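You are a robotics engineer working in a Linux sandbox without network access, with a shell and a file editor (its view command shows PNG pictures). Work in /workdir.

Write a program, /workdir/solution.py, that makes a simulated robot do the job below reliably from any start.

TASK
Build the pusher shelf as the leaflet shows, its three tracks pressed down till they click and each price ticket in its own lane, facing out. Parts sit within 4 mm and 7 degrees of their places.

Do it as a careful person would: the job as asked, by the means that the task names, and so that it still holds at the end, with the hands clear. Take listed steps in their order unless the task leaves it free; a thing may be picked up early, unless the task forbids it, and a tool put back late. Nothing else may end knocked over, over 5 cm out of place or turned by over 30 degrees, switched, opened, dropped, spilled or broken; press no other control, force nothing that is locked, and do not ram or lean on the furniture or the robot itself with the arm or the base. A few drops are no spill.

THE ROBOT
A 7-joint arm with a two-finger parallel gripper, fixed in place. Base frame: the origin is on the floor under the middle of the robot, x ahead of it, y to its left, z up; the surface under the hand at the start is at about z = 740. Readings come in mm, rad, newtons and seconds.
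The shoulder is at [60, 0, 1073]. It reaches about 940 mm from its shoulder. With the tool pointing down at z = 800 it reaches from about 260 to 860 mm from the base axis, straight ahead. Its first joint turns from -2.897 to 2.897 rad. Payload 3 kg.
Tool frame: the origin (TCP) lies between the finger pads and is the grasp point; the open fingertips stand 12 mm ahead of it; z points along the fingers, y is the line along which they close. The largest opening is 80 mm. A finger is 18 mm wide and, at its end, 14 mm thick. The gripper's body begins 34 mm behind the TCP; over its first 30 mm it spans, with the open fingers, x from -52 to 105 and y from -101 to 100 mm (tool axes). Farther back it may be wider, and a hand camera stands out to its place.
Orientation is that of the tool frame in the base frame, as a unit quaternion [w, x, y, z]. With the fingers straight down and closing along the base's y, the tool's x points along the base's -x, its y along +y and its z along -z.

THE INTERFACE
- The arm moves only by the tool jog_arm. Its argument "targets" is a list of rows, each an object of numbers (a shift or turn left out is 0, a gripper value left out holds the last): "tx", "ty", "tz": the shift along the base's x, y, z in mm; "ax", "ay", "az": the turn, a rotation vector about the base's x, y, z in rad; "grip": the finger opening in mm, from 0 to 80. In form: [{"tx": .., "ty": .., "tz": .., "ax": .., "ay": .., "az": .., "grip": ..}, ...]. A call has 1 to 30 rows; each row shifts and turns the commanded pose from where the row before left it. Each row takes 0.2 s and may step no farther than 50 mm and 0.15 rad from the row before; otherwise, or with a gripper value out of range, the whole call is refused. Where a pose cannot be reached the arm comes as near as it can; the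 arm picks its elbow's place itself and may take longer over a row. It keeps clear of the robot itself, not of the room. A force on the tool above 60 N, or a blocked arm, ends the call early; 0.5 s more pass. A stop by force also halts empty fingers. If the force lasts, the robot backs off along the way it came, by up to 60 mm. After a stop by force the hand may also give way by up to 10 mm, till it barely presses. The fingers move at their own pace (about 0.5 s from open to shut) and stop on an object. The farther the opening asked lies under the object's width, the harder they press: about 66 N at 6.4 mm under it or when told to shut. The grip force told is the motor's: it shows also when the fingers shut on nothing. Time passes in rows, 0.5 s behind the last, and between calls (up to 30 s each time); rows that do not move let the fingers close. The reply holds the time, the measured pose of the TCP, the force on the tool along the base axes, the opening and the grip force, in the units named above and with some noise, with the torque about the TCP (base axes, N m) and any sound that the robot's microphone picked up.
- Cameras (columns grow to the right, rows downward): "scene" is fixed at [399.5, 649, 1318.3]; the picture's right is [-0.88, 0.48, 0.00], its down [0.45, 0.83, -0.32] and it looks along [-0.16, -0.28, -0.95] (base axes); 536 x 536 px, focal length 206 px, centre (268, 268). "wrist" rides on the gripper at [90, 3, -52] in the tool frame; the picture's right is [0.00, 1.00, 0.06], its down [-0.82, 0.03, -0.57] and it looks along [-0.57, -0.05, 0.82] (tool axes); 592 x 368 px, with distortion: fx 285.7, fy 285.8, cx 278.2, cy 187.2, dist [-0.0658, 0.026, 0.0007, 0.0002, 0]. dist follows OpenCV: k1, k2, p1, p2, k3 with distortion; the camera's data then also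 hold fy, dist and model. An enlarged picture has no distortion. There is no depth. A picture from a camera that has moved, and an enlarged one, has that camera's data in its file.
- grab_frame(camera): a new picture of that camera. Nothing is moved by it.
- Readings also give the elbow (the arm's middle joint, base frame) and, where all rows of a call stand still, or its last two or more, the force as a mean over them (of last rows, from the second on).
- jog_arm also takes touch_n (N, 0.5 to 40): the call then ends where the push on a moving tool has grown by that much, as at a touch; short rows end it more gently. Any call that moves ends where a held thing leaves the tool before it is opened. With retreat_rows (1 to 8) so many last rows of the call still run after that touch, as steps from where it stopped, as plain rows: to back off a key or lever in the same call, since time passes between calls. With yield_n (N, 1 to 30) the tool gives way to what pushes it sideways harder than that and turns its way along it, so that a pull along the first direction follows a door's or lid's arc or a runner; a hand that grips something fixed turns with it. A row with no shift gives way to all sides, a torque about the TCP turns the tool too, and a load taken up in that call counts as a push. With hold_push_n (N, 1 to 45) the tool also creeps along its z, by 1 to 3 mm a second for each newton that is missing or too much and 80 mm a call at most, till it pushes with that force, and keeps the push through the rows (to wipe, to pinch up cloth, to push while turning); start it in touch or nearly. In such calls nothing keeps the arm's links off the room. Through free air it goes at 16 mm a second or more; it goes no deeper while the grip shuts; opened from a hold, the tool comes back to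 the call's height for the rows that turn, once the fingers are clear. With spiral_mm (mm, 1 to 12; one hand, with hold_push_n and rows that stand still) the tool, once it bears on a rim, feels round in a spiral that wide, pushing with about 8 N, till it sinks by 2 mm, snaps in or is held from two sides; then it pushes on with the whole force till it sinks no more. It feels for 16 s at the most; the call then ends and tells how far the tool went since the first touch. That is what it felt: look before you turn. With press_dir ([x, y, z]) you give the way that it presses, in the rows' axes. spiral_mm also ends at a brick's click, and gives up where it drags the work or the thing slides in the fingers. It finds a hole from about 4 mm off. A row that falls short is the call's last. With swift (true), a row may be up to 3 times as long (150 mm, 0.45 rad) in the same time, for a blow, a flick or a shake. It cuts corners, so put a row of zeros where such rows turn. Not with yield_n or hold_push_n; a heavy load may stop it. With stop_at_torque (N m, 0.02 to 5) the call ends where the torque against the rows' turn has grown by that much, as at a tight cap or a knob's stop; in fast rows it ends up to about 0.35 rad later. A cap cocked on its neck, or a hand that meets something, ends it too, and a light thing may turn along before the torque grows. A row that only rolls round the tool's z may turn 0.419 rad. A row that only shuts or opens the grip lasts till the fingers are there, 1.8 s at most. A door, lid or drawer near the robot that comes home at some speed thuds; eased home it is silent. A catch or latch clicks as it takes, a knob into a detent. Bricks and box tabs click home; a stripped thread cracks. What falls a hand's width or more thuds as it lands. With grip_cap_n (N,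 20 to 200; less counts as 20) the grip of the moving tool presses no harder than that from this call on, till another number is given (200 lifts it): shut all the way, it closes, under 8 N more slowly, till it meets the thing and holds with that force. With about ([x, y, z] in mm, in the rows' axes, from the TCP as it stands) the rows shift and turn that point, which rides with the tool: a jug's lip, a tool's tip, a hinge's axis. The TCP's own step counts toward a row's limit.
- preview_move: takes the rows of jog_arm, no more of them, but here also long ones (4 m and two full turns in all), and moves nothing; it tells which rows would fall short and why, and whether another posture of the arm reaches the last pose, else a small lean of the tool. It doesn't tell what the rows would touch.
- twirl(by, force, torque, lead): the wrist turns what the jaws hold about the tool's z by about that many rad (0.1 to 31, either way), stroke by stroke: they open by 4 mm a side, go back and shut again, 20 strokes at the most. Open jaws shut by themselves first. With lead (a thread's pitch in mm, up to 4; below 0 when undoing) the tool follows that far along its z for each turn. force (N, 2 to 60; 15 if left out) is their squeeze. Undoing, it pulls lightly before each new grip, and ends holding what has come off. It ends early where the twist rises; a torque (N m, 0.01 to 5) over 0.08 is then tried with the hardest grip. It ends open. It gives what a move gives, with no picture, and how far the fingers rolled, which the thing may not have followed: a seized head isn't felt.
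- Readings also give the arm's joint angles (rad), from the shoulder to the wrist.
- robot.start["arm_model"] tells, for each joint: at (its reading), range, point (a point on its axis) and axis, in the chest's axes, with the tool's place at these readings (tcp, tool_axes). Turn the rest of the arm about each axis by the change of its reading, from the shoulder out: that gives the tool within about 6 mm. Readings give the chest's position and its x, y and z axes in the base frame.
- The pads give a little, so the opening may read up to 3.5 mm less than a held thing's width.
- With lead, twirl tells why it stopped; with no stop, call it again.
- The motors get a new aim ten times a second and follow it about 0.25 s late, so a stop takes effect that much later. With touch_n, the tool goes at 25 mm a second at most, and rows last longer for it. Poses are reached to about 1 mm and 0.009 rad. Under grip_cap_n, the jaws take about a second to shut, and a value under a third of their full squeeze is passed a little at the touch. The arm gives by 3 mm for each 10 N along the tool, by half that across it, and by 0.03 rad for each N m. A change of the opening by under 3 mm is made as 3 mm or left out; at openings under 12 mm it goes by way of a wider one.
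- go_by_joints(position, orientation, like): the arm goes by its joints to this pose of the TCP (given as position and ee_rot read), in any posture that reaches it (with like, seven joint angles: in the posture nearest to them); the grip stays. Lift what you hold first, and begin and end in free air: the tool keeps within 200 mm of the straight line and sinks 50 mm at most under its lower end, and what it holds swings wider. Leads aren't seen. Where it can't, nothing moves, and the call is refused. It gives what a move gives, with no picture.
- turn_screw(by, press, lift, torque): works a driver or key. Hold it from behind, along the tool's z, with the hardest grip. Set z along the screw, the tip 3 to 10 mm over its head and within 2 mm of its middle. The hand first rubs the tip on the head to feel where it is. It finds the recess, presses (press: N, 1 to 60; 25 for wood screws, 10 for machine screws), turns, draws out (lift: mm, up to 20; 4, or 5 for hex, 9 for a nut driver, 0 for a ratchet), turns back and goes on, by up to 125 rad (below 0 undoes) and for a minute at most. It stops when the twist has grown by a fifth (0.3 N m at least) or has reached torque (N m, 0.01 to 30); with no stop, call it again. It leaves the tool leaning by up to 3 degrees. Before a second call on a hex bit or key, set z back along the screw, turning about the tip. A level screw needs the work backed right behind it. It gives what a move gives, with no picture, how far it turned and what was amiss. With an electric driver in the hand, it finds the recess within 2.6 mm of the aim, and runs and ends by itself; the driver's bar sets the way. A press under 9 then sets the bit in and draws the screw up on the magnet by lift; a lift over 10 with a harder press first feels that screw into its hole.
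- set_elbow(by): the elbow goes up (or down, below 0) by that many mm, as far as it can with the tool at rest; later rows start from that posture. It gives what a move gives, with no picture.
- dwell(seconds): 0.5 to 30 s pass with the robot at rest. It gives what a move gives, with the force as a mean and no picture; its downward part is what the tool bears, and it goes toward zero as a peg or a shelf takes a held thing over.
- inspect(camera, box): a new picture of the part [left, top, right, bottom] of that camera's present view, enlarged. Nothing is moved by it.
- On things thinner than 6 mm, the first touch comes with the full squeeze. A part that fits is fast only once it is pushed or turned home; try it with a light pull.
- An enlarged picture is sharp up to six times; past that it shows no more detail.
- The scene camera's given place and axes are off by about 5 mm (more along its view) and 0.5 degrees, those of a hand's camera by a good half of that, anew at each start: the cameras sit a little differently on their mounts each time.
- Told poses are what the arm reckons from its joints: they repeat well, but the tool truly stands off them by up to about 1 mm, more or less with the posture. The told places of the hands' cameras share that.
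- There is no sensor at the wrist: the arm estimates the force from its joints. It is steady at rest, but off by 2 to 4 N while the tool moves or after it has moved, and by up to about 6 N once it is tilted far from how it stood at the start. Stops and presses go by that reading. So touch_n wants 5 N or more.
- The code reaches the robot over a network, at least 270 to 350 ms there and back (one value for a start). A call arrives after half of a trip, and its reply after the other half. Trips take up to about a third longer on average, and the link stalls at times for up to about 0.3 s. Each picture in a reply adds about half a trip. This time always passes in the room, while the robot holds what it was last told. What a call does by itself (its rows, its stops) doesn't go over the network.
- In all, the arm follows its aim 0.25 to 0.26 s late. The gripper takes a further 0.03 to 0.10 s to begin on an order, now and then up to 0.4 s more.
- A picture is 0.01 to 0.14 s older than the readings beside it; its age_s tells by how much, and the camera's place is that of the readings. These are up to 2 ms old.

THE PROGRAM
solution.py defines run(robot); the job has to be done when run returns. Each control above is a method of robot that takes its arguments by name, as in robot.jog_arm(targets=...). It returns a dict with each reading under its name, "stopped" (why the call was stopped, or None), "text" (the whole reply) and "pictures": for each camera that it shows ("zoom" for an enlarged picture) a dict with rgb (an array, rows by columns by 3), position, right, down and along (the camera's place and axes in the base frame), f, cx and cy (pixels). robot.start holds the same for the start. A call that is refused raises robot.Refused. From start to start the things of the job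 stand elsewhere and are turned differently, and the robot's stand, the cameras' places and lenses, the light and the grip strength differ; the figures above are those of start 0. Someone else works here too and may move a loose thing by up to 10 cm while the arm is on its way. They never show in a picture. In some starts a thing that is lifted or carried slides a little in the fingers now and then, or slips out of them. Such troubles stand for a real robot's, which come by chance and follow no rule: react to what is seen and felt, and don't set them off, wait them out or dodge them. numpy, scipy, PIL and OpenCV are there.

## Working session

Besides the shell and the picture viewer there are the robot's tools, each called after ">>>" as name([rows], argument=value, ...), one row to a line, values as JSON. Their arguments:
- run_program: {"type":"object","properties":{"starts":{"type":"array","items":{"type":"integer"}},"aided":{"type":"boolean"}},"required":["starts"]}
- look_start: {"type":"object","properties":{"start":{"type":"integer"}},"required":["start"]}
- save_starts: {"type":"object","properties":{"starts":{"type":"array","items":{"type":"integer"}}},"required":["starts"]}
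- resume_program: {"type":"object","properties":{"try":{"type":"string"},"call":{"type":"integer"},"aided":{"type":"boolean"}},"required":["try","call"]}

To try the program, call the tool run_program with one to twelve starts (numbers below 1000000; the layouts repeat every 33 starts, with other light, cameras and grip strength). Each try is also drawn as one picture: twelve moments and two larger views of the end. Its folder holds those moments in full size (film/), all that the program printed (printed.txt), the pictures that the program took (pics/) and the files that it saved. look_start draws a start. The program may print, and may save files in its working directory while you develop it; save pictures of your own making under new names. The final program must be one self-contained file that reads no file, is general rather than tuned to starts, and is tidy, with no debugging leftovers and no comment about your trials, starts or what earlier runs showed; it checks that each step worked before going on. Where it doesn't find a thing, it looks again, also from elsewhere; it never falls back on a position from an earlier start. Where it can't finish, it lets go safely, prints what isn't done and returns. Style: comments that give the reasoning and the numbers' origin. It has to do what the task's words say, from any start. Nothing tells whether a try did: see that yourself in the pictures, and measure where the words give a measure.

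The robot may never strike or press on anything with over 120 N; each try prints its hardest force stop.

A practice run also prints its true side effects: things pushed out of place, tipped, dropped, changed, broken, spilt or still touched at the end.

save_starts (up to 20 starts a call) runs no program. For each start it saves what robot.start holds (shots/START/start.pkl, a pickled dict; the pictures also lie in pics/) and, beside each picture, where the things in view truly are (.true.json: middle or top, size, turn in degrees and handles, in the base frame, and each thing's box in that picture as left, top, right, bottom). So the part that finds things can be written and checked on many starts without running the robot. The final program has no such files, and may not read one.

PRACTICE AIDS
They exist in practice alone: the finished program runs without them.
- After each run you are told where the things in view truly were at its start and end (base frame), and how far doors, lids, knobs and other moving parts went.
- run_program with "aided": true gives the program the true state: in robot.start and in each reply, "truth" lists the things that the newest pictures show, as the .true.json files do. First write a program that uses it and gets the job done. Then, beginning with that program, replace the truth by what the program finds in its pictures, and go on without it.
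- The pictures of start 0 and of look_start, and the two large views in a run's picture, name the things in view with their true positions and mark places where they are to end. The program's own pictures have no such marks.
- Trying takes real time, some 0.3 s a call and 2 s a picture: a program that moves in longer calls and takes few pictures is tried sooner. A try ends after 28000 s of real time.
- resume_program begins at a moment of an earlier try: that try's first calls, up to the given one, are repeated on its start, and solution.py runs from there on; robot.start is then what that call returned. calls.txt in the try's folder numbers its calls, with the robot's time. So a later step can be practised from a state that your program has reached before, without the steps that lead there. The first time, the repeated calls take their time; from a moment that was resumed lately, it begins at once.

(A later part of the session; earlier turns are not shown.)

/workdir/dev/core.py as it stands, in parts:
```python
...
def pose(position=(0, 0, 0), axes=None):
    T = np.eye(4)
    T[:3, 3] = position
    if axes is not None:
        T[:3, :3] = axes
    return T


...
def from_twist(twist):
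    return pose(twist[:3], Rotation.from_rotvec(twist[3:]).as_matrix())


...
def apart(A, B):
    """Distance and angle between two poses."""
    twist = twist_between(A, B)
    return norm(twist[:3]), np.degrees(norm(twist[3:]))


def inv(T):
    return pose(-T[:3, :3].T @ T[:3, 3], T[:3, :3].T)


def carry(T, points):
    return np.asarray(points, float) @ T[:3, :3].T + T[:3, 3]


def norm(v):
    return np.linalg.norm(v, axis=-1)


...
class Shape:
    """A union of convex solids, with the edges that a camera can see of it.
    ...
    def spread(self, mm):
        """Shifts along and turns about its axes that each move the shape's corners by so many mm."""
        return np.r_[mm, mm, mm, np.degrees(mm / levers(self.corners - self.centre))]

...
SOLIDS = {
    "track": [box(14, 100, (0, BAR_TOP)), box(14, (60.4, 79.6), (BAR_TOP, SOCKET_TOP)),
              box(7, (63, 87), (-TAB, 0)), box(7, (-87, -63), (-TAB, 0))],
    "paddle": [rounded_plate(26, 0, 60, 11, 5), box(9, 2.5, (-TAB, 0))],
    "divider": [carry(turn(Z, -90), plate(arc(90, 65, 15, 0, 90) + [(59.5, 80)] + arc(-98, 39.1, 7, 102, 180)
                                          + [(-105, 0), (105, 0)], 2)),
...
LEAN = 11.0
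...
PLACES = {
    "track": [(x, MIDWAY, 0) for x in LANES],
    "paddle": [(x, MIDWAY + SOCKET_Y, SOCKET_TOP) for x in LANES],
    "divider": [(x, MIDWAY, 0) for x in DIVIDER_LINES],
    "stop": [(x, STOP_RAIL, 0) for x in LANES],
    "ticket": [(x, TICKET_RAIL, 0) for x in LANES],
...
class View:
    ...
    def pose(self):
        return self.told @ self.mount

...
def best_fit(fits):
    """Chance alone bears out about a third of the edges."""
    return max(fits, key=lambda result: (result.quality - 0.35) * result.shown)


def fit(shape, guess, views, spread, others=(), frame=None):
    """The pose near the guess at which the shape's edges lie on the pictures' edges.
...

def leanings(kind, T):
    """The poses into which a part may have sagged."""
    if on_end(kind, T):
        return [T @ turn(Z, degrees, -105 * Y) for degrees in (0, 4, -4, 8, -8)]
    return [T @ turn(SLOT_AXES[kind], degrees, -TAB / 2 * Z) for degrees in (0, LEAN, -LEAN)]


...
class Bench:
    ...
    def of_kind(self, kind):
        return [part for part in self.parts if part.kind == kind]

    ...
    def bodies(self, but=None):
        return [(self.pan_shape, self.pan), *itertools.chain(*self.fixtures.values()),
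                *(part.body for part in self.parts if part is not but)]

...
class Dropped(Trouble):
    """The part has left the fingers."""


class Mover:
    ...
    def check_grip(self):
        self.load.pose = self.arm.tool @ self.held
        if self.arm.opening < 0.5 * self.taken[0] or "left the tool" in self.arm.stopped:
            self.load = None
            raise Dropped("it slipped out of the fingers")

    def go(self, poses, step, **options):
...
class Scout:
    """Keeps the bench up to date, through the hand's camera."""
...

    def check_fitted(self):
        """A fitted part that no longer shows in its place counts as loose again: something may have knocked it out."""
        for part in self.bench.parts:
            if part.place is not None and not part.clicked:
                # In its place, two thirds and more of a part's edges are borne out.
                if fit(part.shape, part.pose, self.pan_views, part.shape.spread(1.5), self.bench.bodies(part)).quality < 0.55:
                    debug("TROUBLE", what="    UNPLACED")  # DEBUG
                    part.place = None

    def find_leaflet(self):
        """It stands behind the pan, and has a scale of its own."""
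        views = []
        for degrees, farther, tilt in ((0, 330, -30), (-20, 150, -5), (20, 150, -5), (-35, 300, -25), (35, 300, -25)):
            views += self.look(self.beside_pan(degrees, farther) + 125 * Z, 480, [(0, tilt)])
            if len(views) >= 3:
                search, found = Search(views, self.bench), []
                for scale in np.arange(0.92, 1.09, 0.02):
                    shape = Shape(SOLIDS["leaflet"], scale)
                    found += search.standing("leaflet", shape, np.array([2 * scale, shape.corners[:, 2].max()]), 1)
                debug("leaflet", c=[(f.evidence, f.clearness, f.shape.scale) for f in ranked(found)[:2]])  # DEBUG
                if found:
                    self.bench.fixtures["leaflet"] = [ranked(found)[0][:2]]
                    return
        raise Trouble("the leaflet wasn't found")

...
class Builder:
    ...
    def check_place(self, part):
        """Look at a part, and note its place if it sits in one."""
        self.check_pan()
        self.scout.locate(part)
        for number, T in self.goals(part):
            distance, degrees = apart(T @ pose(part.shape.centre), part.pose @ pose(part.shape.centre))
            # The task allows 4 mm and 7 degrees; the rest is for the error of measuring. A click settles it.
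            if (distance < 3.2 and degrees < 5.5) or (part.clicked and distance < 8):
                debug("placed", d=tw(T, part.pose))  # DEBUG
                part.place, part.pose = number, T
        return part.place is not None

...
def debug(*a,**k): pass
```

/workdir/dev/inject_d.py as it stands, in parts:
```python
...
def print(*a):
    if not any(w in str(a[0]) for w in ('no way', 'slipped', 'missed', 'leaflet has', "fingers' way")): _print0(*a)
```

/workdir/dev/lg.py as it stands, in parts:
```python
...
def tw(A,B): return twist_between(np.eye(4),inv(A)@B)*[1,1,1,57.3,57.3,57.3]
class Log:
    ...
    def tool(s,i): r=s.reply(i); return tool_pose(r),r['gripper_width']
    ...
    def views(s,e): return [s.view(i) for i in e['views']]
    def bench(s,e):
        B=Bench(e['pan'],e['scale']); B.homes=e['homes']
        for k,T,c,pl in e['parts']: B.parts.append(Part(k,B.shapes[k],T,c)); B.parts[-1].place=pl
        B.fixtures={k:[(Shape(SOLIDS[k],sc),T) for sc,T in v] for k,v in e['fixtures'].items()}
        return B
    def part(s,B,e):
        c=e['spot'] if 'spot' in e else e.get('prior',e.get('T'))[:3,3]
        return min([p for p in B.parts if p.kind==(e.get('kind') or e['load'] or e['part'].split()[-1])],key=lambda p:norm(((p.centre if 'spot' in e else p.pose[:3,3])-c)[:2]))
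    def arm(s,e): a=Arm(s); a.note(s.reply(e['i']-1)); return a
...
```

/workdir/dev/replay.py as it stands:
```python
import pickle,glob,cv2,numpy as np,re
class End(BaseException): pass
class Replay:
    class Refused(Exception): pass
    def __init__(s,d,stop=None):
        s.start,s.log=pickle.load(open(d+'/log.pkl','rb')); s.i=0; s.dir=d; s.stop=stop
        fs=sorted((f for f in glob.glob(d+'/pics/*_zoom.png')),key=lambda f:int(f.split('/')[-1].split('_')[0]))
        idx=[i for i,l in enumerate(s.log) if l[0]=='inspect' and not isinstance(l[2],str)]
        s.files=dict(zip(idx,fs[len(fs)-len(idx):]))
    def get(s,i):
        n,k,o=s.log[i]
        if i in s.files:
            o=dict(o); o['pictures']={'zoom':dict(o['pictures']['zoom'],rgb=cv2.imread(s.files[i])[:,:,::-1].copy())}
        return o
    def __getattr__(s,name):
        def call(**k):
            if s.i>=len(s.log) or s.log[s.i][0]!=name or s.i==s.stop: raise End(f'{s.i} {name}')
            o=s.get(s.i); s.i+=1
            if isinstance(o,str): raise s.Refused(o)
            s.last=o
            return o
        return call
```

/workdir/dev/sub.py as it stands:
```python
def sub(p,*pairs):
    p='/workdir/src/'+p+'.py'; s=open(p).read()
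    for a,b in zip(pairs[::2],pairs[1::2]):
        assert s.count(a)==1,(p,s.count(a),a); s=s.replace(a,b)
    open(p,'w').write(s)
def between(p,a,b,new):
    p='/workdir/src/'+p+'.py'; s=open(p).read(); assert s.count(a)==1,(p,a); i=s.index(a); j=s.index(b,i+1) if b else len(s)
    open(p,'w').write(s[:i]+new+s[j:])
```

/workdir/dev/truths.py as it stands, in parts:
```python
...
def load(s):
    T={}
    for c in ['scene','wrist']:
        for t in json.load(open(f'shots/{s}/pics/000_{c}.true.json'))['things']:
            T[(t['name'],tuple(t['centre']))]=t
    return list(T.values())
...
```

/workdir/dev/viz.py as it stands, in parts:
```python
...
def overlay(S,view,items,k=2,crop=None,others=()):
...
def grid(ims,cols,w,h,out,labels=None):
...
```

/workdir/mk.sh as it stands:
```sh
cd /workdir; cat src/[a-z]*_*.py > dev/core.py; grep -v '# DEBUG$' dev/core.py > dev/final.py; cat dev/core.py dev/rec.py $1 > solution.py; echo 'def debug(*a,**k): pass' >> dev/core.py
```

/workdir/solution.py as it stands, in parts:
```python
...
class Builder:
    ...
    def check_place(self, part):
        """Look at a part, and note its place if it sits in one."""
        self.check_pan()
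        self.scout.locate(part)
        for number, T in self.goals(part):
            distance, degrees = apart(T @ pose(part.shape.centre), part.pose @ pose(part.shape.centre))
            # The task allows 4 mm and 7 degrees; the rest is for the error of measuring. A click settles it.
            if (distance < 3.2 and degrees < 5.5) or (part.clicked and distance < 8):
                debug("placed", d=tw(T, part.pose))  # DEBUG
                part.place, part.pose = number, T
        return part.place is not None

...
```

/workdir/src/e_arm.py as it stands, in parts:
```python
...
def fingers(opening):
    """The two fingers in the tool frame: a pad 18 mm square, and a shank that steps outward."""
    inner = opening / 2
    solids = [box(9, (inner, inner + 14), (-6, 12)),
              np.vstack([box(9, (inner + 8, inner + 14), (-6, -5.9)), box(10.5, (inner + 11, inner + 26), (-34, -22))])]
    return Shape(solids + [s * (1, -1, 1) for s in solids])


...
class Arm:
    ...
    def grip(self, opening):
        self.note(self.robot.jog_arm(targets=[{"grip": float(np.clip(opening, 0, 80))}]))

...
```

```bash
cd /workdir; sh mk.sh; W=330 python dev/ep.py 23; cat > /tmp/s.py <<'E'
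import sys; sys.path.insert(0,'dev')
from lg import *
D=collections.defaultdict(list)
for d in sorted(glob.glob('runs/01[89]*/ev.pkl')+glob.glob('runs/02*/ev.pkl')):
    ev=pickle.load(open(d,'rb'))
    for e in ev:
        if e['name']=='locate': k=e['kind']
        if e['name']=='placed':
            c=Shape(SOLIDS[k],e['scale']).centre; T=from_twist(e['d']/[1,1,1,57.3,57.3,57.3]); D[k].append((norm(carry(T,c)-c),norm(e['d'][3:])))
for k,v in D.items(): print(k,len(v),np.percentile(v,50,axis=0),np.sort(v,0)[-5:].T.round(1).tolist())
for d in ('23:253','23:246','23:261','23:258'):
    L=Log(d); n=max(n for n,e in enumerate(L.ev) if e['name']=='pan'); B=L.bench(L.ev[-1]); V=L.views(L.ev[n]); o=[]
    for p in B.of_kind('divider'):
        if p.place is not None:
            f=fit(p.shape,p.pose,V,p.shape.spread(1.5),B.bodies(p)); o.append('%d: q%.2f %.1fmm %.1fdeg'%(p.place,f.quality,*apart(f.pose@pose(p.shape.centre),p.pose@pose(p.shape.centre))))
    print(d,o,[e['d'].round(1).tolist() for e in L.ev if e['name']=='placed'][10:])
E
python /tmp/s.py
```

```text
== runs/023_start246
  134[4:0>0s(0)] t0/4 139Hdiv(-250,16,-4|90) 142[4:12>12s(0)] t1/4 lo-1 OK
  152[4:0>0s(0)] t0/4 157Hdiv(-301,11,-2|0) 159[69:12>65f(5) 4:67>24s(6)] !INJECT !arm fell sho 164[69:24>53f(5) 4:67>24s(6)] t-0/69 170L(56,-92,104|69) 171[4:68>24s(6)] t0/4 lo-2 OK
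== runs/023_start248
  15[None] !hand has no  20[18:0>0s(0)] t-0/17 lo-0 OK
  42[None] DRAG20 45L(-563,98,-11|0) 46[~22:12>12f(2) 18:45>45f(7) 26:0>0s(0)] t0/21 52Htra- 53Htra- !s out of sig STOCK STOCK END
== runs/023_start253
  92[4:0>0s(0)] t0/4 !INJECT 99Hdiv(44,-39,15|0) 101[25:1>0f(0)] t-3/25 108[None] !hand has no  112[4:0>0s(0)] t0/4 lo-1 OK
== runs/023_start258
  48[18:0>0s(0)] t0/18 53Htra(-231,315,9|4) 56[~11:12>12f(0) 18:38>52f(6) 26:0>0s(0)] t0/11 63[18:38>52f(7) 26:0>0s(0)] t0/18 67slid[-4,0,0,0,3,0] 70[26:1>0s(0)] t0/26 lo-0 OK
  136[4:0>0s(0)] t0/4 !INJECT 142Hdiv(-154,-38,-12|89) 144[4:0>0s(0)] t-0/4 lo-0 OK
== runs/023_start261
  48[18:0>0s(0)] t0/18 53Htra(-320,124,7|88) 56[18:1>0s(0)] t1/18 lo1 OK
  111[4:0>0s(0)] t-1/4 116Hdiv(-205,128,-3|90) 119[4:12>12s(0)] t0/4 lo-0 OK
  140[4:0>0s(0)] t1/4 !INJECT 146Hdiv(-279,127,-3|1) 148[~62:30>47f(4) 4:67>24s(7)] t0/62 154L(-53,-81,92|70) 155[4:67>24s(7)] t-0/4 lo-2 OK
track 80 [0.8 0.3] [[1.3, 1.3, 1.3, 1.4, 1.4], [0.8, 0.9, 0.9, 1.0, 1.0]]
paddle 75 [1.9 1.2] [[2.4, 2.4, 2.5, 2.6, 2.7], [1.7, 1.7, 1.8, 1.8, 2.1]]
divider 91 [0.8 0.2] [[1.3, 1.3, 1.4, 1.4, 1.4], [0.4, 0.4, 0.5, 0.5, 0.5]]
stop 48 [1.1 0.5] [[1.7, 1.7, 1.7, 1.7, 2.0], [0.8, 1.0, 1.0, 1.0, 1.9]]
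ticket 45 [1.3 0.7] [[1.9, 2.0, 2.1, 2.3, 2.4], [1.1, 1.2, 1.4, 1.6, 1.7]]
23:253 ['1: q0.82 0.8mm 0.6deg', '2: q0.80 0.7mm 0.7deg', '3: q0.67 2.4mm 2.1deg'] []
23:246 ['3: q0.89 1.3mm 0.1deg', '1: q0.86 0.5mm 0.3deg', '2: q0.63 2.0mm 2.3deg'] []
23:261 ['3: q0.90 0.4mm 0.2deg', '1: q0.65 1.6mm 2.3deg', '2: q0.81 1.0mm 0.8deg'] []
23:258 ['3: q0.93 0.7mm 0.6deg', '2: q0.82 0.7mm 1.1deg', '1: q0.80 0.2mm 0.9deg'] []
```

```bash
cd /workdir; cat > /tmp/s.py <<'E'
import sys; sys.path.insert(0,'dev')
from lg import *
np.set_printoptions(precision=0)
for d in '23:248 23:258 23:261 23:246 19:219 19:221 20:228 18:213 17:104 17:26'.split():
    L=Log(d)
    for i,(n,a,r) in enumerate(L.log):
        if n=='jog_arm' and 'left the tool' in (r.get('stopped') or '') and not any('grip' in t for t in a['targets']):
            e=[e for e in L.ev if e['i']<=i][-1]; h=[e for e in L.ev if e['i']>i and e['name']=='hunt'][0]; P=inv(e['pan']); row=int(r['stopped'].split('row ')[1].split(':')[0]); t=a['targets'][max(row-2,0)]
            sh=Shape(SOLIDS[h['kind']],e['scale'])
            print(d,h['kind'][:3],e['name'],'row %d/%d'%(row,len(a['targets'])),'v',P[:3,:3]@[t[k] for k in('tx','ty','tz')]*5,'w%.1f'%(5*norm([t[k] for k in('ax','ay','az')])),'from',carry(P,L.tool(i-1)[0][:3,3]),'at',carry(P,r['position']),'lands',carry(P@h['found'][0],sh.centre) if h['found'] else None,r.get('heard'))
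L=Log('23:248'); e=L.ev[45]; B=L.bench(e); h=L.ev[52]; V=L.views(e)[:2]+L.views(h)[:1]; p=L.part(L.bench(h),h)
grid([overlay(S,v,[(p.shape,p.pose,(255,0,255))],1) for v in V],3,440,280,'/tmp/a.png')
E
python /tmp/s.py
```

```text
23:258 tra haul row 5/30 v [ 11. -33. 100.] w0.3 from [-292.  316.   37.] at [-287.  297.  132.] lands [-227.  311.    9.] None
23:261 tra haul row 4/30 v [  0.   0. 169.] w0.0 from [-324.   71.   39.] at [-324.   70.  140.] lands [-320.  124.   13.] None
23:261 div haul row 4/30 v [  0.   0. 170.] w0.0 from [-205.  138.   71.] at [-205.  135.  172.] lands [-205.  128.   29.] None
23:246 div haul row 3/30 v [  0.   0. 141.] w0.0 from [-251.   26.   79.] at [-251.   26.  160.] lands [-251.   16.   32.] None
23:246 div haul row 5/30 v [  6. -12.  -0.] w0.5 from [-287.   26.   79.] at [-283.   18.  108.] lands [-267.   25.   -2.] None
19:219 tra haul row 4/30 v [ 18. -18. 100.] w0.4 from [-391.  140.   41.] at [-386.  137.  102.] lands [-367.  204.    2.] None
19:221 pad haul row 12/30 v [-49.  13.   0.] w0.4 from [241.   6.  57.] at [138.  33.  74.] lands [169.  74.   1.] None
20:228 sto haul row 22/22 v [  0.  59. 100.] w0.0 from [213. -88.  69.] at [  1. -97. 134.] lands [  -2. -118.   24.] None
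18:213 pad haul row 1/30 v [ 0.  0. 70.] w0.0 from [282. -30.  60.] at [279. -25.  71.] lands [283. -29.  20.] None
17:26 div B row 14/25 v [  0.   0. -25.] w0.0 from [-45.  12. 201.] at [-46.  12. 139.] lands [-45.  22.  36.] None
17:26 div haul row 10/30 v [10. -6.  0.] w0.6 from [-296.  -29.   79.] at [-281.  -36.  110.] lands [-313.  -77.   -2.] None
```

View /tmp/a.png

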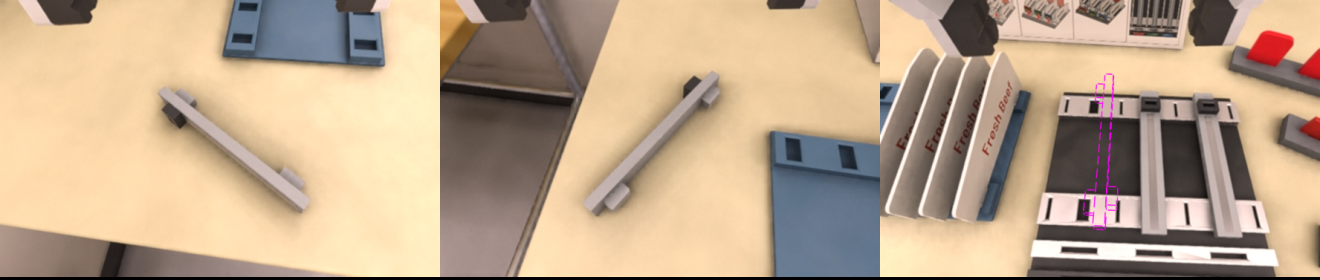

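```bash
cd /workdir; sed -n 43,53p runs/023_start248/ev.txt | cut -c1-125; python - <<'E'
import sys; sys.path.insert(0,'dev')
from lg import *
L=Log('23:248'); e=L.ev[46]; P=inv(e['pan'])
for i in range(L.ev[47]['i']-1,L.ev[51]['i']-3):
    n,a,r=L.log[i][:3]
    if n!='inspect': print(i,n[:3],len(a.get('targets',[])),carry(P,r['position']).round(),r['gripper_width'],r['finger_force'],r['ft_force'],r.get('heard'),(r['stopped'] or '')[:60])
print((inv(e['T'])@e['legs'][0][0])[:3], e['scale'])
E
```

```text
42@135 plan part=track way=None
43@139 drag z=0.54 by=[-14.6 -13.7 0.0]
44@148 pan q=0.69 d=[-0.1 0.4 -0.1 -0.0] sweep=False
45@154 locate kind=track c=((47,0.22)) d=[-0.0 2.9 -3.0]
46@154 plan part=track way=~22:12>12f(2) 18:45>45f(7) 26:0>0s(0)
47@160 take short=0.16 off=[0.1 -0.1 -0.2 0.2 0.1 0.1] w=22 opening=21
48@161 A q=0.89 d=[1.0 0.0 -0.2 -0.1 0.0 0.0]
49@162 haul n=40 top=157
50@165 B q0=0.88 q=0.94 d=[2.0 1.3 0.2 0.1 -0.0 -0.7]
51@173 pan q=0.69 d=[0.1 -0.3 -0.1 -0.0] sweep=False
52@179 hunt kind=track c=()
159 jog 1 [-601.   40.   -6.] 21.1 68.5 [1.5, -0.6, 0.0] None 
161 jog 5 [-601.   40.   13.] 21.1 68.3 [1.1, 0.0, -1.7] None 
162 jog 30 [-235.   91.  121.] 21.1 68.3 [1.2, 0.4, -0.7] None 
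163 jog 10 [-62.  89.  73.] 21.1 68.4 [1.6, 0.9, -1.9] None 
165 jog 9 [-62.  90.  35.] 21.6 0.2 [1.9, -0.1, 0.1] None 
166 jog 13 [-62.  90.  35.] 9.6 67.8 [1.5, -0.2, 0.7] None stopped in row 4: the force on the tool changed by as much a
167 jog 4 [-62.  90. 137.] 9.6 68.1 [1.9, -0.1, -1.1] None 
168 go_ 0 [ -1. -60. 272.] 9.6 67.8 [2.0, 0.5, -1.5] None 
169 jog 1 [ -1. -60. 272.] 79.5 0.1 [1.9, 0.3, -0.8] thud 
[[  0.2  -0.   -1.    5.6]
 [  1.   -0.    0.2 -70.1]
 [ -0.   -1.    0.    0.2]] 0.925926048217634
```

```bash
cd /workdir; cat > /tmp/e.py <<'E'
from sub import *
sub('g_move','''        self.load.pose = self.arm.tool @ self.held
        if self.arm.opening < 0.5 * self.taken[0] or "left the tool" in self.arm.stopped:
            self.load = None
            raise Dropped("it slipped out of the fingers")
''','''        arm, width = self.arm, self.taken[0]
        self.load.pose = arm.tool @ self.held
        if arm.opening < max(width / 2, width - 8) or "left the tool" in arm.stopped:
            # The fingers may have caught it again by a thinner place: then it has still to be set down.
            arm.grip(0)
            if arm.opening > 1.5:
                raise Dropped("it slipped in the fingers")
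            self.load = None
            raise Dropped("it slipped out of the fingers")
''','"""The part has left the fingers."""','"""The fingers have lost their hold on the part."""')
sub('d2_search','def leanings(kind, T):','def leanings(kind, T, lean=LEAN):','for degrees in (0, LEAN, -LEAN)]','for degrees in (0, lean, -lean)]')
between('h_look','    def check_fitted(self):','    def find_leaflet(self):','''    def check_fitted(self):
        """A fitted part counts as loose again if it has since been knocked out or pushed aslant."""
        for part in self.bench.parts:
            if part.place is not None and not part.clicked:
                seen = best_fit(fit(part.shape, guess, self.pan_views, part.shape.spread(1.5), self.bench.bodies(part))
                                for guess in leanings(part.kind, part.pose, 6))
                debug("fitted", kind=part.kind, q=seen.quality, d=tw(part.pose, seen.pose))  # DEBUG
                # In its place, two thirds and more of a part's edges are borne out.
                if seen.quality < 0.55 or apart(seen.pose, part.pose)[1] > 3:
                    debug("TROUBLE", what="    UNPLACED")  # DEBUG
                    part.place, part.pose = None, seen.pose

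''')
sub('i_build','''            # The task allows 4 mm and 7 degrees; the rest is for the error of measuring. A click settles it.
            if (distance < 3.2 and degrees < 5.5) or (part.clicked and distance < 8):
''','''            # The task allows 4 mm and 7 degrees; the rest is for the error of measuring. A click settles it.
            # A lean of 5 degrees alone puts a divider's middle 4 mm off, so the first tries aim for less.
            if (distance < 3.2 and degrees < min(3 + len(part.tried) / 2, 5.5)) or (part.clicked and distance < 8):
''')
E
cd dev; PYTHONPATH=. python /tmp/e.py; cd ..; sh mk.sh; cat > /tmp/s.py <<'E'
import sys; sys.path.insert(0,'dev')
from lg import *
D=collections.defaultdict(list)
for d in sorted(glob.glob('runs/019*/ev.pkl')+glob.glob('runs/02*/ev.pkl')):
    for e in pickle.load(open(d,'rb')):
        if e['name']=='locate' and e['found']: k=e['kind']; T=inv(e['pan'])@e['found'][0]
        if e['name']=='placed':
            c=Shape(SOLIDS[k],e['scale']).centre; D[k].append(min((carry(T,c)-c-e['scale']*np.array(p) for p in PLACES[k]),key=norm))
for k,v in D.items(): print(k,np.mean(v,0),np.std(v,0))
for d in '23:253 23:246 23:261 23:258 20:226 20:229 19:222 18:214 18:217 20:230'.split():
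    L=Log(d); n=max(n for n,e in enumerate(L.ev) if e['name']=='pan'); B=L.bench(L.ev[-1]); s=Scout(Mover(L.arm(L.ev[n]),B)); s.pan_views=L.views(L.ev[n]); o=[]
    S.debug=lambda n,**k: o.append('%s%.1f'%(k['kind'][0],norm(k['d'][3:])) if n=='fitted' else '!'); S.tw=tw
    s.check_fitted(); print(d,*o)
E
python /tmp/s.py
```

```text
track [ 0.  -0.2  0.7] [0.3 0.3 0.3]
paddle [ 0.  -0.4 -1.6] [0.4 0.6 0.3]
divider [ 0.  -0.3 -0.5] [0.2 0.4 0.3]
stop [-0.  -0.1 -0.7] [0.3 0.5 0.3]
ticket [-0.1  0.2 -0.9] [0.4 0.5 0.5]
23:253 d0.6 d0.7 d5.7 ! p1.8 p1.9 p2.1 t0.6 t5.0 ! t9.9 !
23:246 d0.1 d0.3 d5.9 ! p2.1 p2.2 p1.7 t0.8 t0.9 t0.8
23:261 d0.2 d6.1 ! d0.8 p2.3 p2.0 p1.9 t11.3 ! t7.6 ! t5.6 !
23:258 d0.6 d1.2 d0.9 p2.8 p1.6 p2.0 t8.5 ! t8.2 ! t5.1 !
20:226 d0.1 d0.7 d0.4 d0.2 p2.5 p1.8 p2.0 t0.8 t0.5 s0.3 s0.3 s0.4 t4.7 ! t0.4 t0.3
20:229 d0.2 d0.4 d1.0 d0.9 p3.1 ! p1.7 p1.9 t0.2 t0.4 s0.5 s0.2 s0.3 t5.5 ! t6.7 ! t5.8 !
19:222 d0.3 d0.6 d0.3 d0.8 p2.3 p2.7 p2.6 t0.6 t0.5 s0.4 s0.5 s0.5 t0.8 t0.3 t3.6 !
18:214 d0.2 d0.8 d0.6 d0.2 p2.4 p2.2 p2.1 t0.6 t1.4 s0.6 s0.2 s0.5 t2.1 t3.6 ! t9.8 !
18:217 d0.2 d0.5 d0.3 d0.5 p2.0 p2.0 p1.9 t0.5 t1.4 s0.5 s0.6 s0.4 t1.2 t3.2 ! t0.3
20:230 d0.4 d0.1 d0.4 d0.5 p1.3 p1.6 p1.6 t0.9 t0.6 s0.1 s0.4 s0.2 t1.9 t3.3 ! t0.5
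```

```bash
cd /workdir; cat > /tmp/e.py <<'E'
from sub import *
sub('h_look','apart(seen.pose, part.pose)[1] > 3:','apart(seen.pose, part.pose)[1] > 4:')
sub('i_build','''            distance, degrees = apart(T @ pose(part.shape.centre), part.pose @ pose(part.shape.centre))
''','''            # Their rounded edges make the plates seem a mm lower than they sit.
            seeming = part.shape.centre - Z * (part.kind != "track")
            distance, degrees = apart(T @ pose(seeming), part.pose @ pose(part.shape.centre))
''')
E
cd dev; PYTHONPATH=. python /tmp/e.py; cd ..; sh mk.sh; grep -c _INJ solution.py
```

```text
0
```

>>> run_program(starts=[248,246,231,232,233,234])

```text
start 248: the program ran to its end; ended at 1552 s after 684 calls; force stops 0; side effects: none; picture: runs/024_start248/film.png
truly, at the start (base frame, mm): lane divider middle [265.0, 495.0, 788.0], turned 135.0 degrees; lane divider middle [242.0, 518.0, 788.0], turned 135.0 degrees; lane divider middle [219.0, 541.0, 788.0], turned 135.0 degrees; lane divider middle [196.0, 564.0, 788.0], turned 135.0 degrees; pusher paddle middle [655.0, 347.0, 779.0], turned 115.0 degrees; pusher paddle middle [690.0, 274.0, 779.0], turned 115.0 degrees; pusher paddle middle [725.0, 200.0, 779.0], turned -63.0 degrees; lane stop middle [553.0, -35.0, 775.0], turned -66.0 degrees; lane stop middle [520.0, 40.0, 775.0], turned -66.0 degrees; lane stop middle [487.0, 114.0, 775.0], turned -66.0 degrees; chuck price ticket middle [588.0, 217.0, 767.0], turned 107.0 degrees; lean price ticket middle [616.0, 141.0, 767.0], turned -70.0 degrees; round price ticket middle [644.0, 64.0, 767.0], turned -70.0 degrees; pusher track middle [163.0, 597.0, 762.0], turned 135.0 degrees; pusher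 track middle [127.0, 633.0, 762.0], turned 135.0 degrees; pusher track middle [59.0, 816.0, 751.0], turned -78.0 degrees
truly, at the end (base frame, mm): lane divider middle [482.0, 273.0, 792.0], turned -44.0 degrees; lane divider middle [426.0, 327.0, 792.0], turned -44.0 degrees; lane divider middle [370.0, 380.0, 792.0], turned -44.0 degrees; lane divider middle [314.0, 434.0, 792.0], turned -44.0 degrees; pusher paddle middle [387.0, 454.0, 805.0], turned 136.0 degrees; pusher paddle middle [443.0, 400.0, 805.0], turned 136.0 degrees; pusher paddle middle [499.0, 346.0, 805.0], turned 136.0 degrees; lane stop middle [378.0, 221.0, 778.0], turned 136.0 degrees; lane stop middle [322.0, 275.0, 778.0], turned 136.0 degrees; lane stop middle [266.0, 329.0, 778.0], turned 136.0 degrees; chuck price ticket middle [248.0, 310.0, 770.0], turned -44.0 degrees; lean price ticket middle [304.0, 256.0, 770.0], turned -44.0 degrees; round price ticket middle [360.0, 202.0, 770.0], turned -44.0 degrees; pusher track middle [454.0, 300.0, 766.0], turned -44.0 degrees; pusher track middle [398.0, 353.0, 766.0], turned -44.0 degrees; pusher track middle [342.0, 407.0, 766.0], turned -44.0 degrees
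The leaflet has the tickets, from the left: red, green, blue
track: the hand has no way to bring it to its place
The shelf is built.
real 1223 cpu 113

start 246: the program ran to its end; ended at 1820 s after 847 calls; force stops 0; side effects: none; picture: runs/024_start246/film.png
truly, at the start (base frame, mm): lane divider middle [326.0, 444.0, 787.0], turned 125.0 degrees; lane divider middle [304.0, 475.0, 787.0], turned 125.0 degrees; lane divider middle [283.0, 505.0, 787.0], turned 125.0 degrees; lane divider middle [261.0, 535.0, 787.0], turned 125.0 degrees; pusher paddle middle [553.0, 43.0, 777.0], turned 129.0 degrees; pusher paddle middle [612.0, -30.0, 777.0], turned 132.0 degrees; pusher paddle middle [670.0, -103.0, 777.0], turned 129.0 degrees; lane stop middle [624.0, 169.0, 772.0], turned 124.0 degrees; lane stop middle [676.0, 92.0, 772.0], turned 124.0 degrees; lane stop middle [728.0, 14.0, 772.0], turned 124.0 degrees; chuck price ticket middle [556.0, -99.0, 764.0], turned 142.0 degrees; round price ticket middle [483.0, -41.0, 764.0], turned -38.0 degrees; lean price ticket middle [410.0, 17.0, 764.0], turned -38.0 degrees; pusher track middle [270.0, 679.0, 758.0], turned -67.0 degrees; pusher track middle [461.0, 518.0, 745.0], turned -149.0 degrees; pusher track middle [44.0, 690.0, 745.0], turned -42.0 degrees
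truly, at the end (base frame, mm): lane divider middle [510.0, 196.0, 792.0], turned -55.0 degrees; lane divider middle [459.0, 269.0, 792.0], turned -55.0 degrees; lane divider middle [407.0, 341.0, 792.0], turned -55.0 degrees; lane divider middle [356.0, 414.0, 792.0], turned -55.0 degrees; pusher paddle middle [545.0, 275.0, 807.0], turned -55.0 degrees; pusher paddle middle [442.0, 420.0, 807.0], turned 125.0 degrees; pusher paddle middle [494.0, 347.0, 807.0], turned -56.0 degrees; lane stop middle [279.0, 306.0, 776.0], turned 125.0 degrees; lane stop middle [331.0, 233.0, 776.0], turned -55.0 degrees; lane stop middle [382.0, 160.0, 776.0], turned 125.0 degrees; chuck price ticket middle [255.0, 289.0, 767.0], turned -55.0 degrees; round price ticket middle [306.0, 216.0, 767.0], turned -56.0 degrees; lean price ticket middle [358.0, 143.0, 767.0], turned -55.0 degrees; pusher track middle [484.0, 232.0, 762.0], turned -55.0 degrees; pusher track middle [433.0, 305.0, 762.0], turned -55.0 degrees; pusher track middle [382.0, 377.0, 762.0], turned -55.0 degrees
The leaflet has the tickets, from the left: red, blue, green
track: it slipped out of the fingers
track: it slipped out of the fingers
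paddle: it slipped out of the fingers
paddle: the hand has no way to bring it to its place
stop: it slipped out of the fingers
The shelf is built.
real 1361 cpu 173

start 231: the program ran to its end; ended at 1283 s after 589 calls; force stops 0; side effects: none; picture: runs/024_start231/film.png
truly, at the start (base frame, mm): lane divider middle [327.0, 496.0, 798.0], turned 132.0 degrees; lane divider middle [302.0, 523.0, 798.0], turned 132.0 degrees; lane divider middle [277.0, 550.0, 798.0], turned 132.0 degrees; lane divider middle [252.0, 578.0, 798.0], turned 132.0 degrees; pusher paddle middle [579.0, 164.0, 788.0], turned -54.0 degrees; pusher paddle middle [635.0, 90.0, 788.0], turned 127.0 degrees; pusher paddle middle [691.0, 16.0, 788.0], turned 127.0 degrees; lane stop middle [659.0, 251.0, 782.0], turned 125.0 degrees; lane stop middle [712.0, 176.0, 782.0], turned 125.0 degrees; lane stop middle [766.0, 100.0, 782.0], turned -53.0 degrees; chuck price ticket middle [582.0, -59.0, 774.0], turned 125.0 degrees; round price ticket middle [476.0, 94.0, 774.0], turned -57.0 degrees; lean price ticket middle [529.0, 18.0, 774.0], turned 125.0 degrees; pusher track middle [217.0, 616.0, 768.0], turned 132.0 degrees; pusher track middle [81.0, 780.0, 755.0], turned 125.0 degrees; pusher track middle [133.0, 640.0, 768.0], turned -45.0 degrees
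truly, at the end (base frame, mm): lane divider middle [549.0, 269.0, 802.0], turned -49.0 degrees; lane divider middle [492.0, 336.0, 802.0], turned -50.0 degrees; lane divider middle [434.0, 403.0, 802.0], turned -49.0 degrees; lane divider middle [376.0, 470.0, 802.0], turned -49.0 degrees; pusher paddle middle [461.0, 485.0, 817.0], turned -49.0 degrees; pusher paddle middle [519.0, 417.0, 817.0], turned 131.0 degrees; pusher paddle middle [576.0, 350.0, 817.0], turned 130.0 degrees; lane stop middle [311.0, 355.0, 786.0], turned 130.0 degrees; lane stop middle [369.0, 288.0, 786.0], turned -50.0 degrees; lane stop middle [426.0, 221.0, 786.0], turned -49.0 degrees; chuck price ticket middle [288.0, 337.0, 778.0], turned -49.0 degrees; round price ticket middle [346.0, 270.0, 778.0], turned -50.0 degrees; lean price ticket middle [403.0, 202.0, 778.0], turned -50.0 degrees; pusher track middle [405.0, 436.0, 772.0], turned -49.0 degrees; pusher track middle [462.0, 369.0, 772.0], turned -49.0 degrees; pusher track middle [520.0, 302.0, 772.0], turned -50.0 degrees
The leaflet has the tickets, from the left: red, blue, green
The shelf is built.
real 1017 cpu 93

start 232: the program ran to its end; ended at 1279 s after 598 calls; force stops 0; side effects: none; picture: runs/024_start232/film.png
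truly, at the start (base frame, mm): lane divider middle [606.0, 327.0, 797.0], turned 102.0 degrees; lane divider middle [598.0, 361.0, 797.0], turned 102.0 degrees; lane divider middle [591.0, 396.0, 797.0], turned 102.0 degrees; lane divider middle [583.0, 430.0, 797.0], turned 102.0 degrees; pusher paddle middle [539.0, -139.0, 788.0], turned -72.0 degrees; pusher paddle middle [566.0, -224.0, 788.0], turned 107.0 degrees; pusher paddle middle [593.0, -309.0, 788.0], turned 107.0 degrees; lane stop middle [800.0, -282.0, 782.0], turned 84.0 degrees; lane stop middle [809.0, -194.0, 782.0], turned -96.0 degrees; lane stop middle [818.0, -105.0, 782.0], turned -96.0 degrees; chuck price ticket middle [712.0, -167.0, 774.0], turned -90.0 degrees; round price ticket middle [712.0, -78.0, 774.0], turned -90.0 degrees; lean price ticket middle [712.0, -256.0, 774.0], turned -90.0 degrees; pusher track middle [573.0, 480.0, 769.0], turned 102.0 degrees; pusher track middle [561.0, 534.0, 769.0], turned 102.0 degrees; pusher track middle [456.0, 632.0, 756.0], turned -68.0 degrees
truly, at the end (base frame, mm): lane divider middle [693.0, 6.0, 801.0], turned -77.0 degrees; lane divider middle [674.0, 89.0, 801.0], turned -77.0 degrees; lane divider middle [655.0, 171.0, 801.0], turned -77.0 degrees; lane divider middle [636.0, 254.0, 801.0], turned -77.0 degrees; pusher paddle middle [714.0, 228.0, 815.0], turned 103.0 degrees; pusher paddle middle [733.0, 146.0, 815.0], turned -77.0 degrees; pusher paddle middle [753.0, 63.0, 815.0], turned -77.0 degrees; lane stop middle [567.0, 20.0, 786.0], turned 103.0 degrees; lane stop middle [548.0, 103.0, 786.0], turned -77.0 degrees; lane stop middle [529.0, 186.0, 786.0], turned -77.0 degrees; chuck price ticket middle [501.0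, 179.0, 778.0], turned -77.0 degrees; round price ticket middle [520.0, 97.0, 778.0], turned -77.0 degrees; lean price ticket middle [540.0, 14.0, 778.0], turned -77.0 degrees; pusher track middle [664.0, 130.0, 773.0], turned -77.0 degrees; pusher track middle [645.0, 212.0, 773.0], turned -77.0 degrees; pusher track middle [683.0, 47.0, 773.0], turned -77.0 degrees
The leaflet has the tickets, from the left: red, blue, green
The shelf is built.
real 992 cpu 89

start 233: the program ran to its end; ended at 1795 s after 805 calls; force stops 0; side effects: none; picture: runs/024_start233/film.png
truly, at the start (base frame, mm): lane divider middle [616.0, 348.0, 794.0], turned 97.0 degrees; lane divider middle [612.0, 381.0, 794.0], turned 97.0 degrees; lane divider middle [607.0, 414.0, 794.0], turned 97.0 degrees; lane divider middle [603.0, 447.0, 794.0], turned 97.0 degrees; pusher paddle middle [707.0, -255.0, 785.0], turned -88.0 degrees; pusher paddle middle [701.0, -171.0, 785.0], turned -85.0 degrees; pusher paddle middle [694.0, -88.0, 785.0], turned -85.0 degrees; lane stop middle [835.0, -213.0, 780.0], turned -86.0 degrees; lane stop middle [829.0, -129.0, 780.0], turned -86.0 degrees; lane stop middle [823.0, -46.0, 780.0], turned -86.0 degrees; chuck price ticket middle [577.0, -69.0, 773.0], turned 88.0 degrees; round price ticket middle [575.0, -153.0, 773.0], turned -90.0 degrees; lean price ticket middle [572.0, -236.0, 773.0], turned 88.0 degrees; pusher track middle [597.0, 494.0, 768.0], turned 97.0 degrees; pusher track middle [590.0, 546.0, 768.0], turned 97.0 degrees; pusher track middle [643.0, 680.0, 760.0], turned 98.0 degrees
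truly, at the end (base frame, mm): lane divider middle [630.0, 21.0, 798.0], turned -98.0 degrees; lane divider middle [641.0, 100.0, 798.0], turned -98.0 degrees; pusher paddle middle [701.0, 52.0, 811.0], turned -98.0 degrees; lane stop middle [524.0, 75.0, 784.0], turned -97.0 degrees; lane stop middle [535.0, 154.0, 784.0], turned -98.0 degrees; chuck price ticket middle [50.0, -166.0, 50.0], turned 12.0 degrees; round price ticket middle [509.0, 158.0, 776.0], turned -98.0 degrees; lean price ticket middle [498.0, 79.0, 776.0], turned -98.0 degrees; pusher track middle [635.0, 61.0, 772.0], turned -98.0 degrees; ticket holder middle [574.0, -154.0, 753.0], turned -92.0 degrees; paddle holder middle [701.0, -172.0, 753.0], turned 95.0 degrees
The leaflet has the tickets, from the left: red, blue, green
red ticket: the hand has no way to bring it to its place
red ticket: it slipped out of the fingers
red ticket: it is out of sight
Stopped: the tickets couldn't all be fitted
Not done: 1 ticket(s) not fitted
real 1379 cpu 188

start 234: the program ran to its end; ended at 1312 s after 600 calls; force stops 1, the hardest at 60 N; side effects: none; picture: runs/024_start234/film.png
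truly, at the start (base frame, mm): lane divider middle [532.0, 370.0, 803.0], turned 103.0 degrees; lane divider middle [524.0, 404.0, 803.0], turned 103.0 degrees; lane divider middle [516.0, 439.0, 803.0], turned 103.0 degrees; lane divider middle [509.0, 474.0, 803.0], turned 103.0 degrees; pusher paddle middle [575.0, -263.0, 793.0], turned -65.0 degrees; pusher paddle middle [536.0, -182.0, 793.0], turned 120.0 degrees; pusher paddle middle [498.0, -101.0, 793.0], turned -61.0 degrees; lane stop middle [637.0, -35.0, 788.0], turned 95.0 degrees; lane stop middle [644.0, -125.0, 788.0], turned 92.0 degrees; lane stop middle [651.0, -215.0, 788.0], turned 95.0 degrees; chuck price ticket middle [794.0, -100.0, 780.0], turned -83.0 degrees; round price ticket middle [805.0, -189.0, 780.0], turned -83.0 degrees; lean price ticket middle [784.0, -10.0, 780.0], turned -83.0 degrees; pusher track middle [430.0, 492.0, 774.0], turned 109.0 degrees; pusher track middle [485.0, 579.0, 774.0], turned 103.0 degrees; pusher track middle [476.0, 699.0, 767.0], turned 102.0 degrees
truly, at the end (base frame, mm): lane divider middle [636.0, 58.0, 807.0], turned -81.0 degrees; lane divider middle [622.0, 143.0, 807.0], turned -81.0 degrees; lane divider middle [609.0, 227.0, 807.0], turned -81.0 degrees; lane divider middle [595.0, 312.0, 807.0], turned -81.0 degrees; pusher paddle middle [699.0, 112.0, 821.0], turned -82.0 degrees; pusher paddle middle [686.0, 197.0, 821.0], turned -81.0 degrees; pusher paddle middle [672.0, 282.0, 821.0], turned -81.0 degrees; lane stop middle [483.0, 251.0, 791.0], turned 99.0 degrees; lane stop middle [496.0, 166.0, 791.0], turned -81.0 degrees; lane stop middle [510.0, 81.0, 791.0], turned -81.0 degrees; chuck price ticket middle [454.0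, 246.0, 783.0], turned -81.0 degrees; round price ticket middle [468.0, 161.0, 783.0], turned -81.0 degrees; lean price ticket middle [481.0, 76.0, 783.0], turned -81.0 degrees; pusher track middle [629.0, 100.0, 778.0], turned -81.0 degrees; pusher track middle [601.0, 270.0, 778.0], turned -81.0 degrees; pusher track middle [615.0, 185.0, 778.0], turned -81.0 degrees
The leaflet has the tickets, from the left: red, blue, green
The shelf is built.
real 1028 cpu 98
```

```bash
cd /workdir; W=900 python dev/ep.py 24:233; wc -l src/*; ls -t | head; ls -td runs/* 2>/dev/null | head -3
```

```text
== runs/024_start233
  187[None] !hand has no  193[55:1>0s(0)] t0/54 lo-1 OK
  217[8:0>0s(0) 55:0>0s(0)] t0/7 lo1 226[55:1>0s(0)] t1/55 231Htic- 232Htic- !s out of sig STOCK STOCK END
   192 src/a_geom.py
    93 src/b_models.py
   236 src/c_fit.py
    66 src/d1_pan.py
   296 src/d2_search.py
   166 src/e_arm.py
   383 src/f_plan.py
   280 src/g_move.py
   300 src/h_look.py
   179 src/i_build.py
  2191 total
runs
solution.py
dev
src
mk.sh
pics
shots
start0
runs/024_start233
runs/024_start246
runs/024_start248
```

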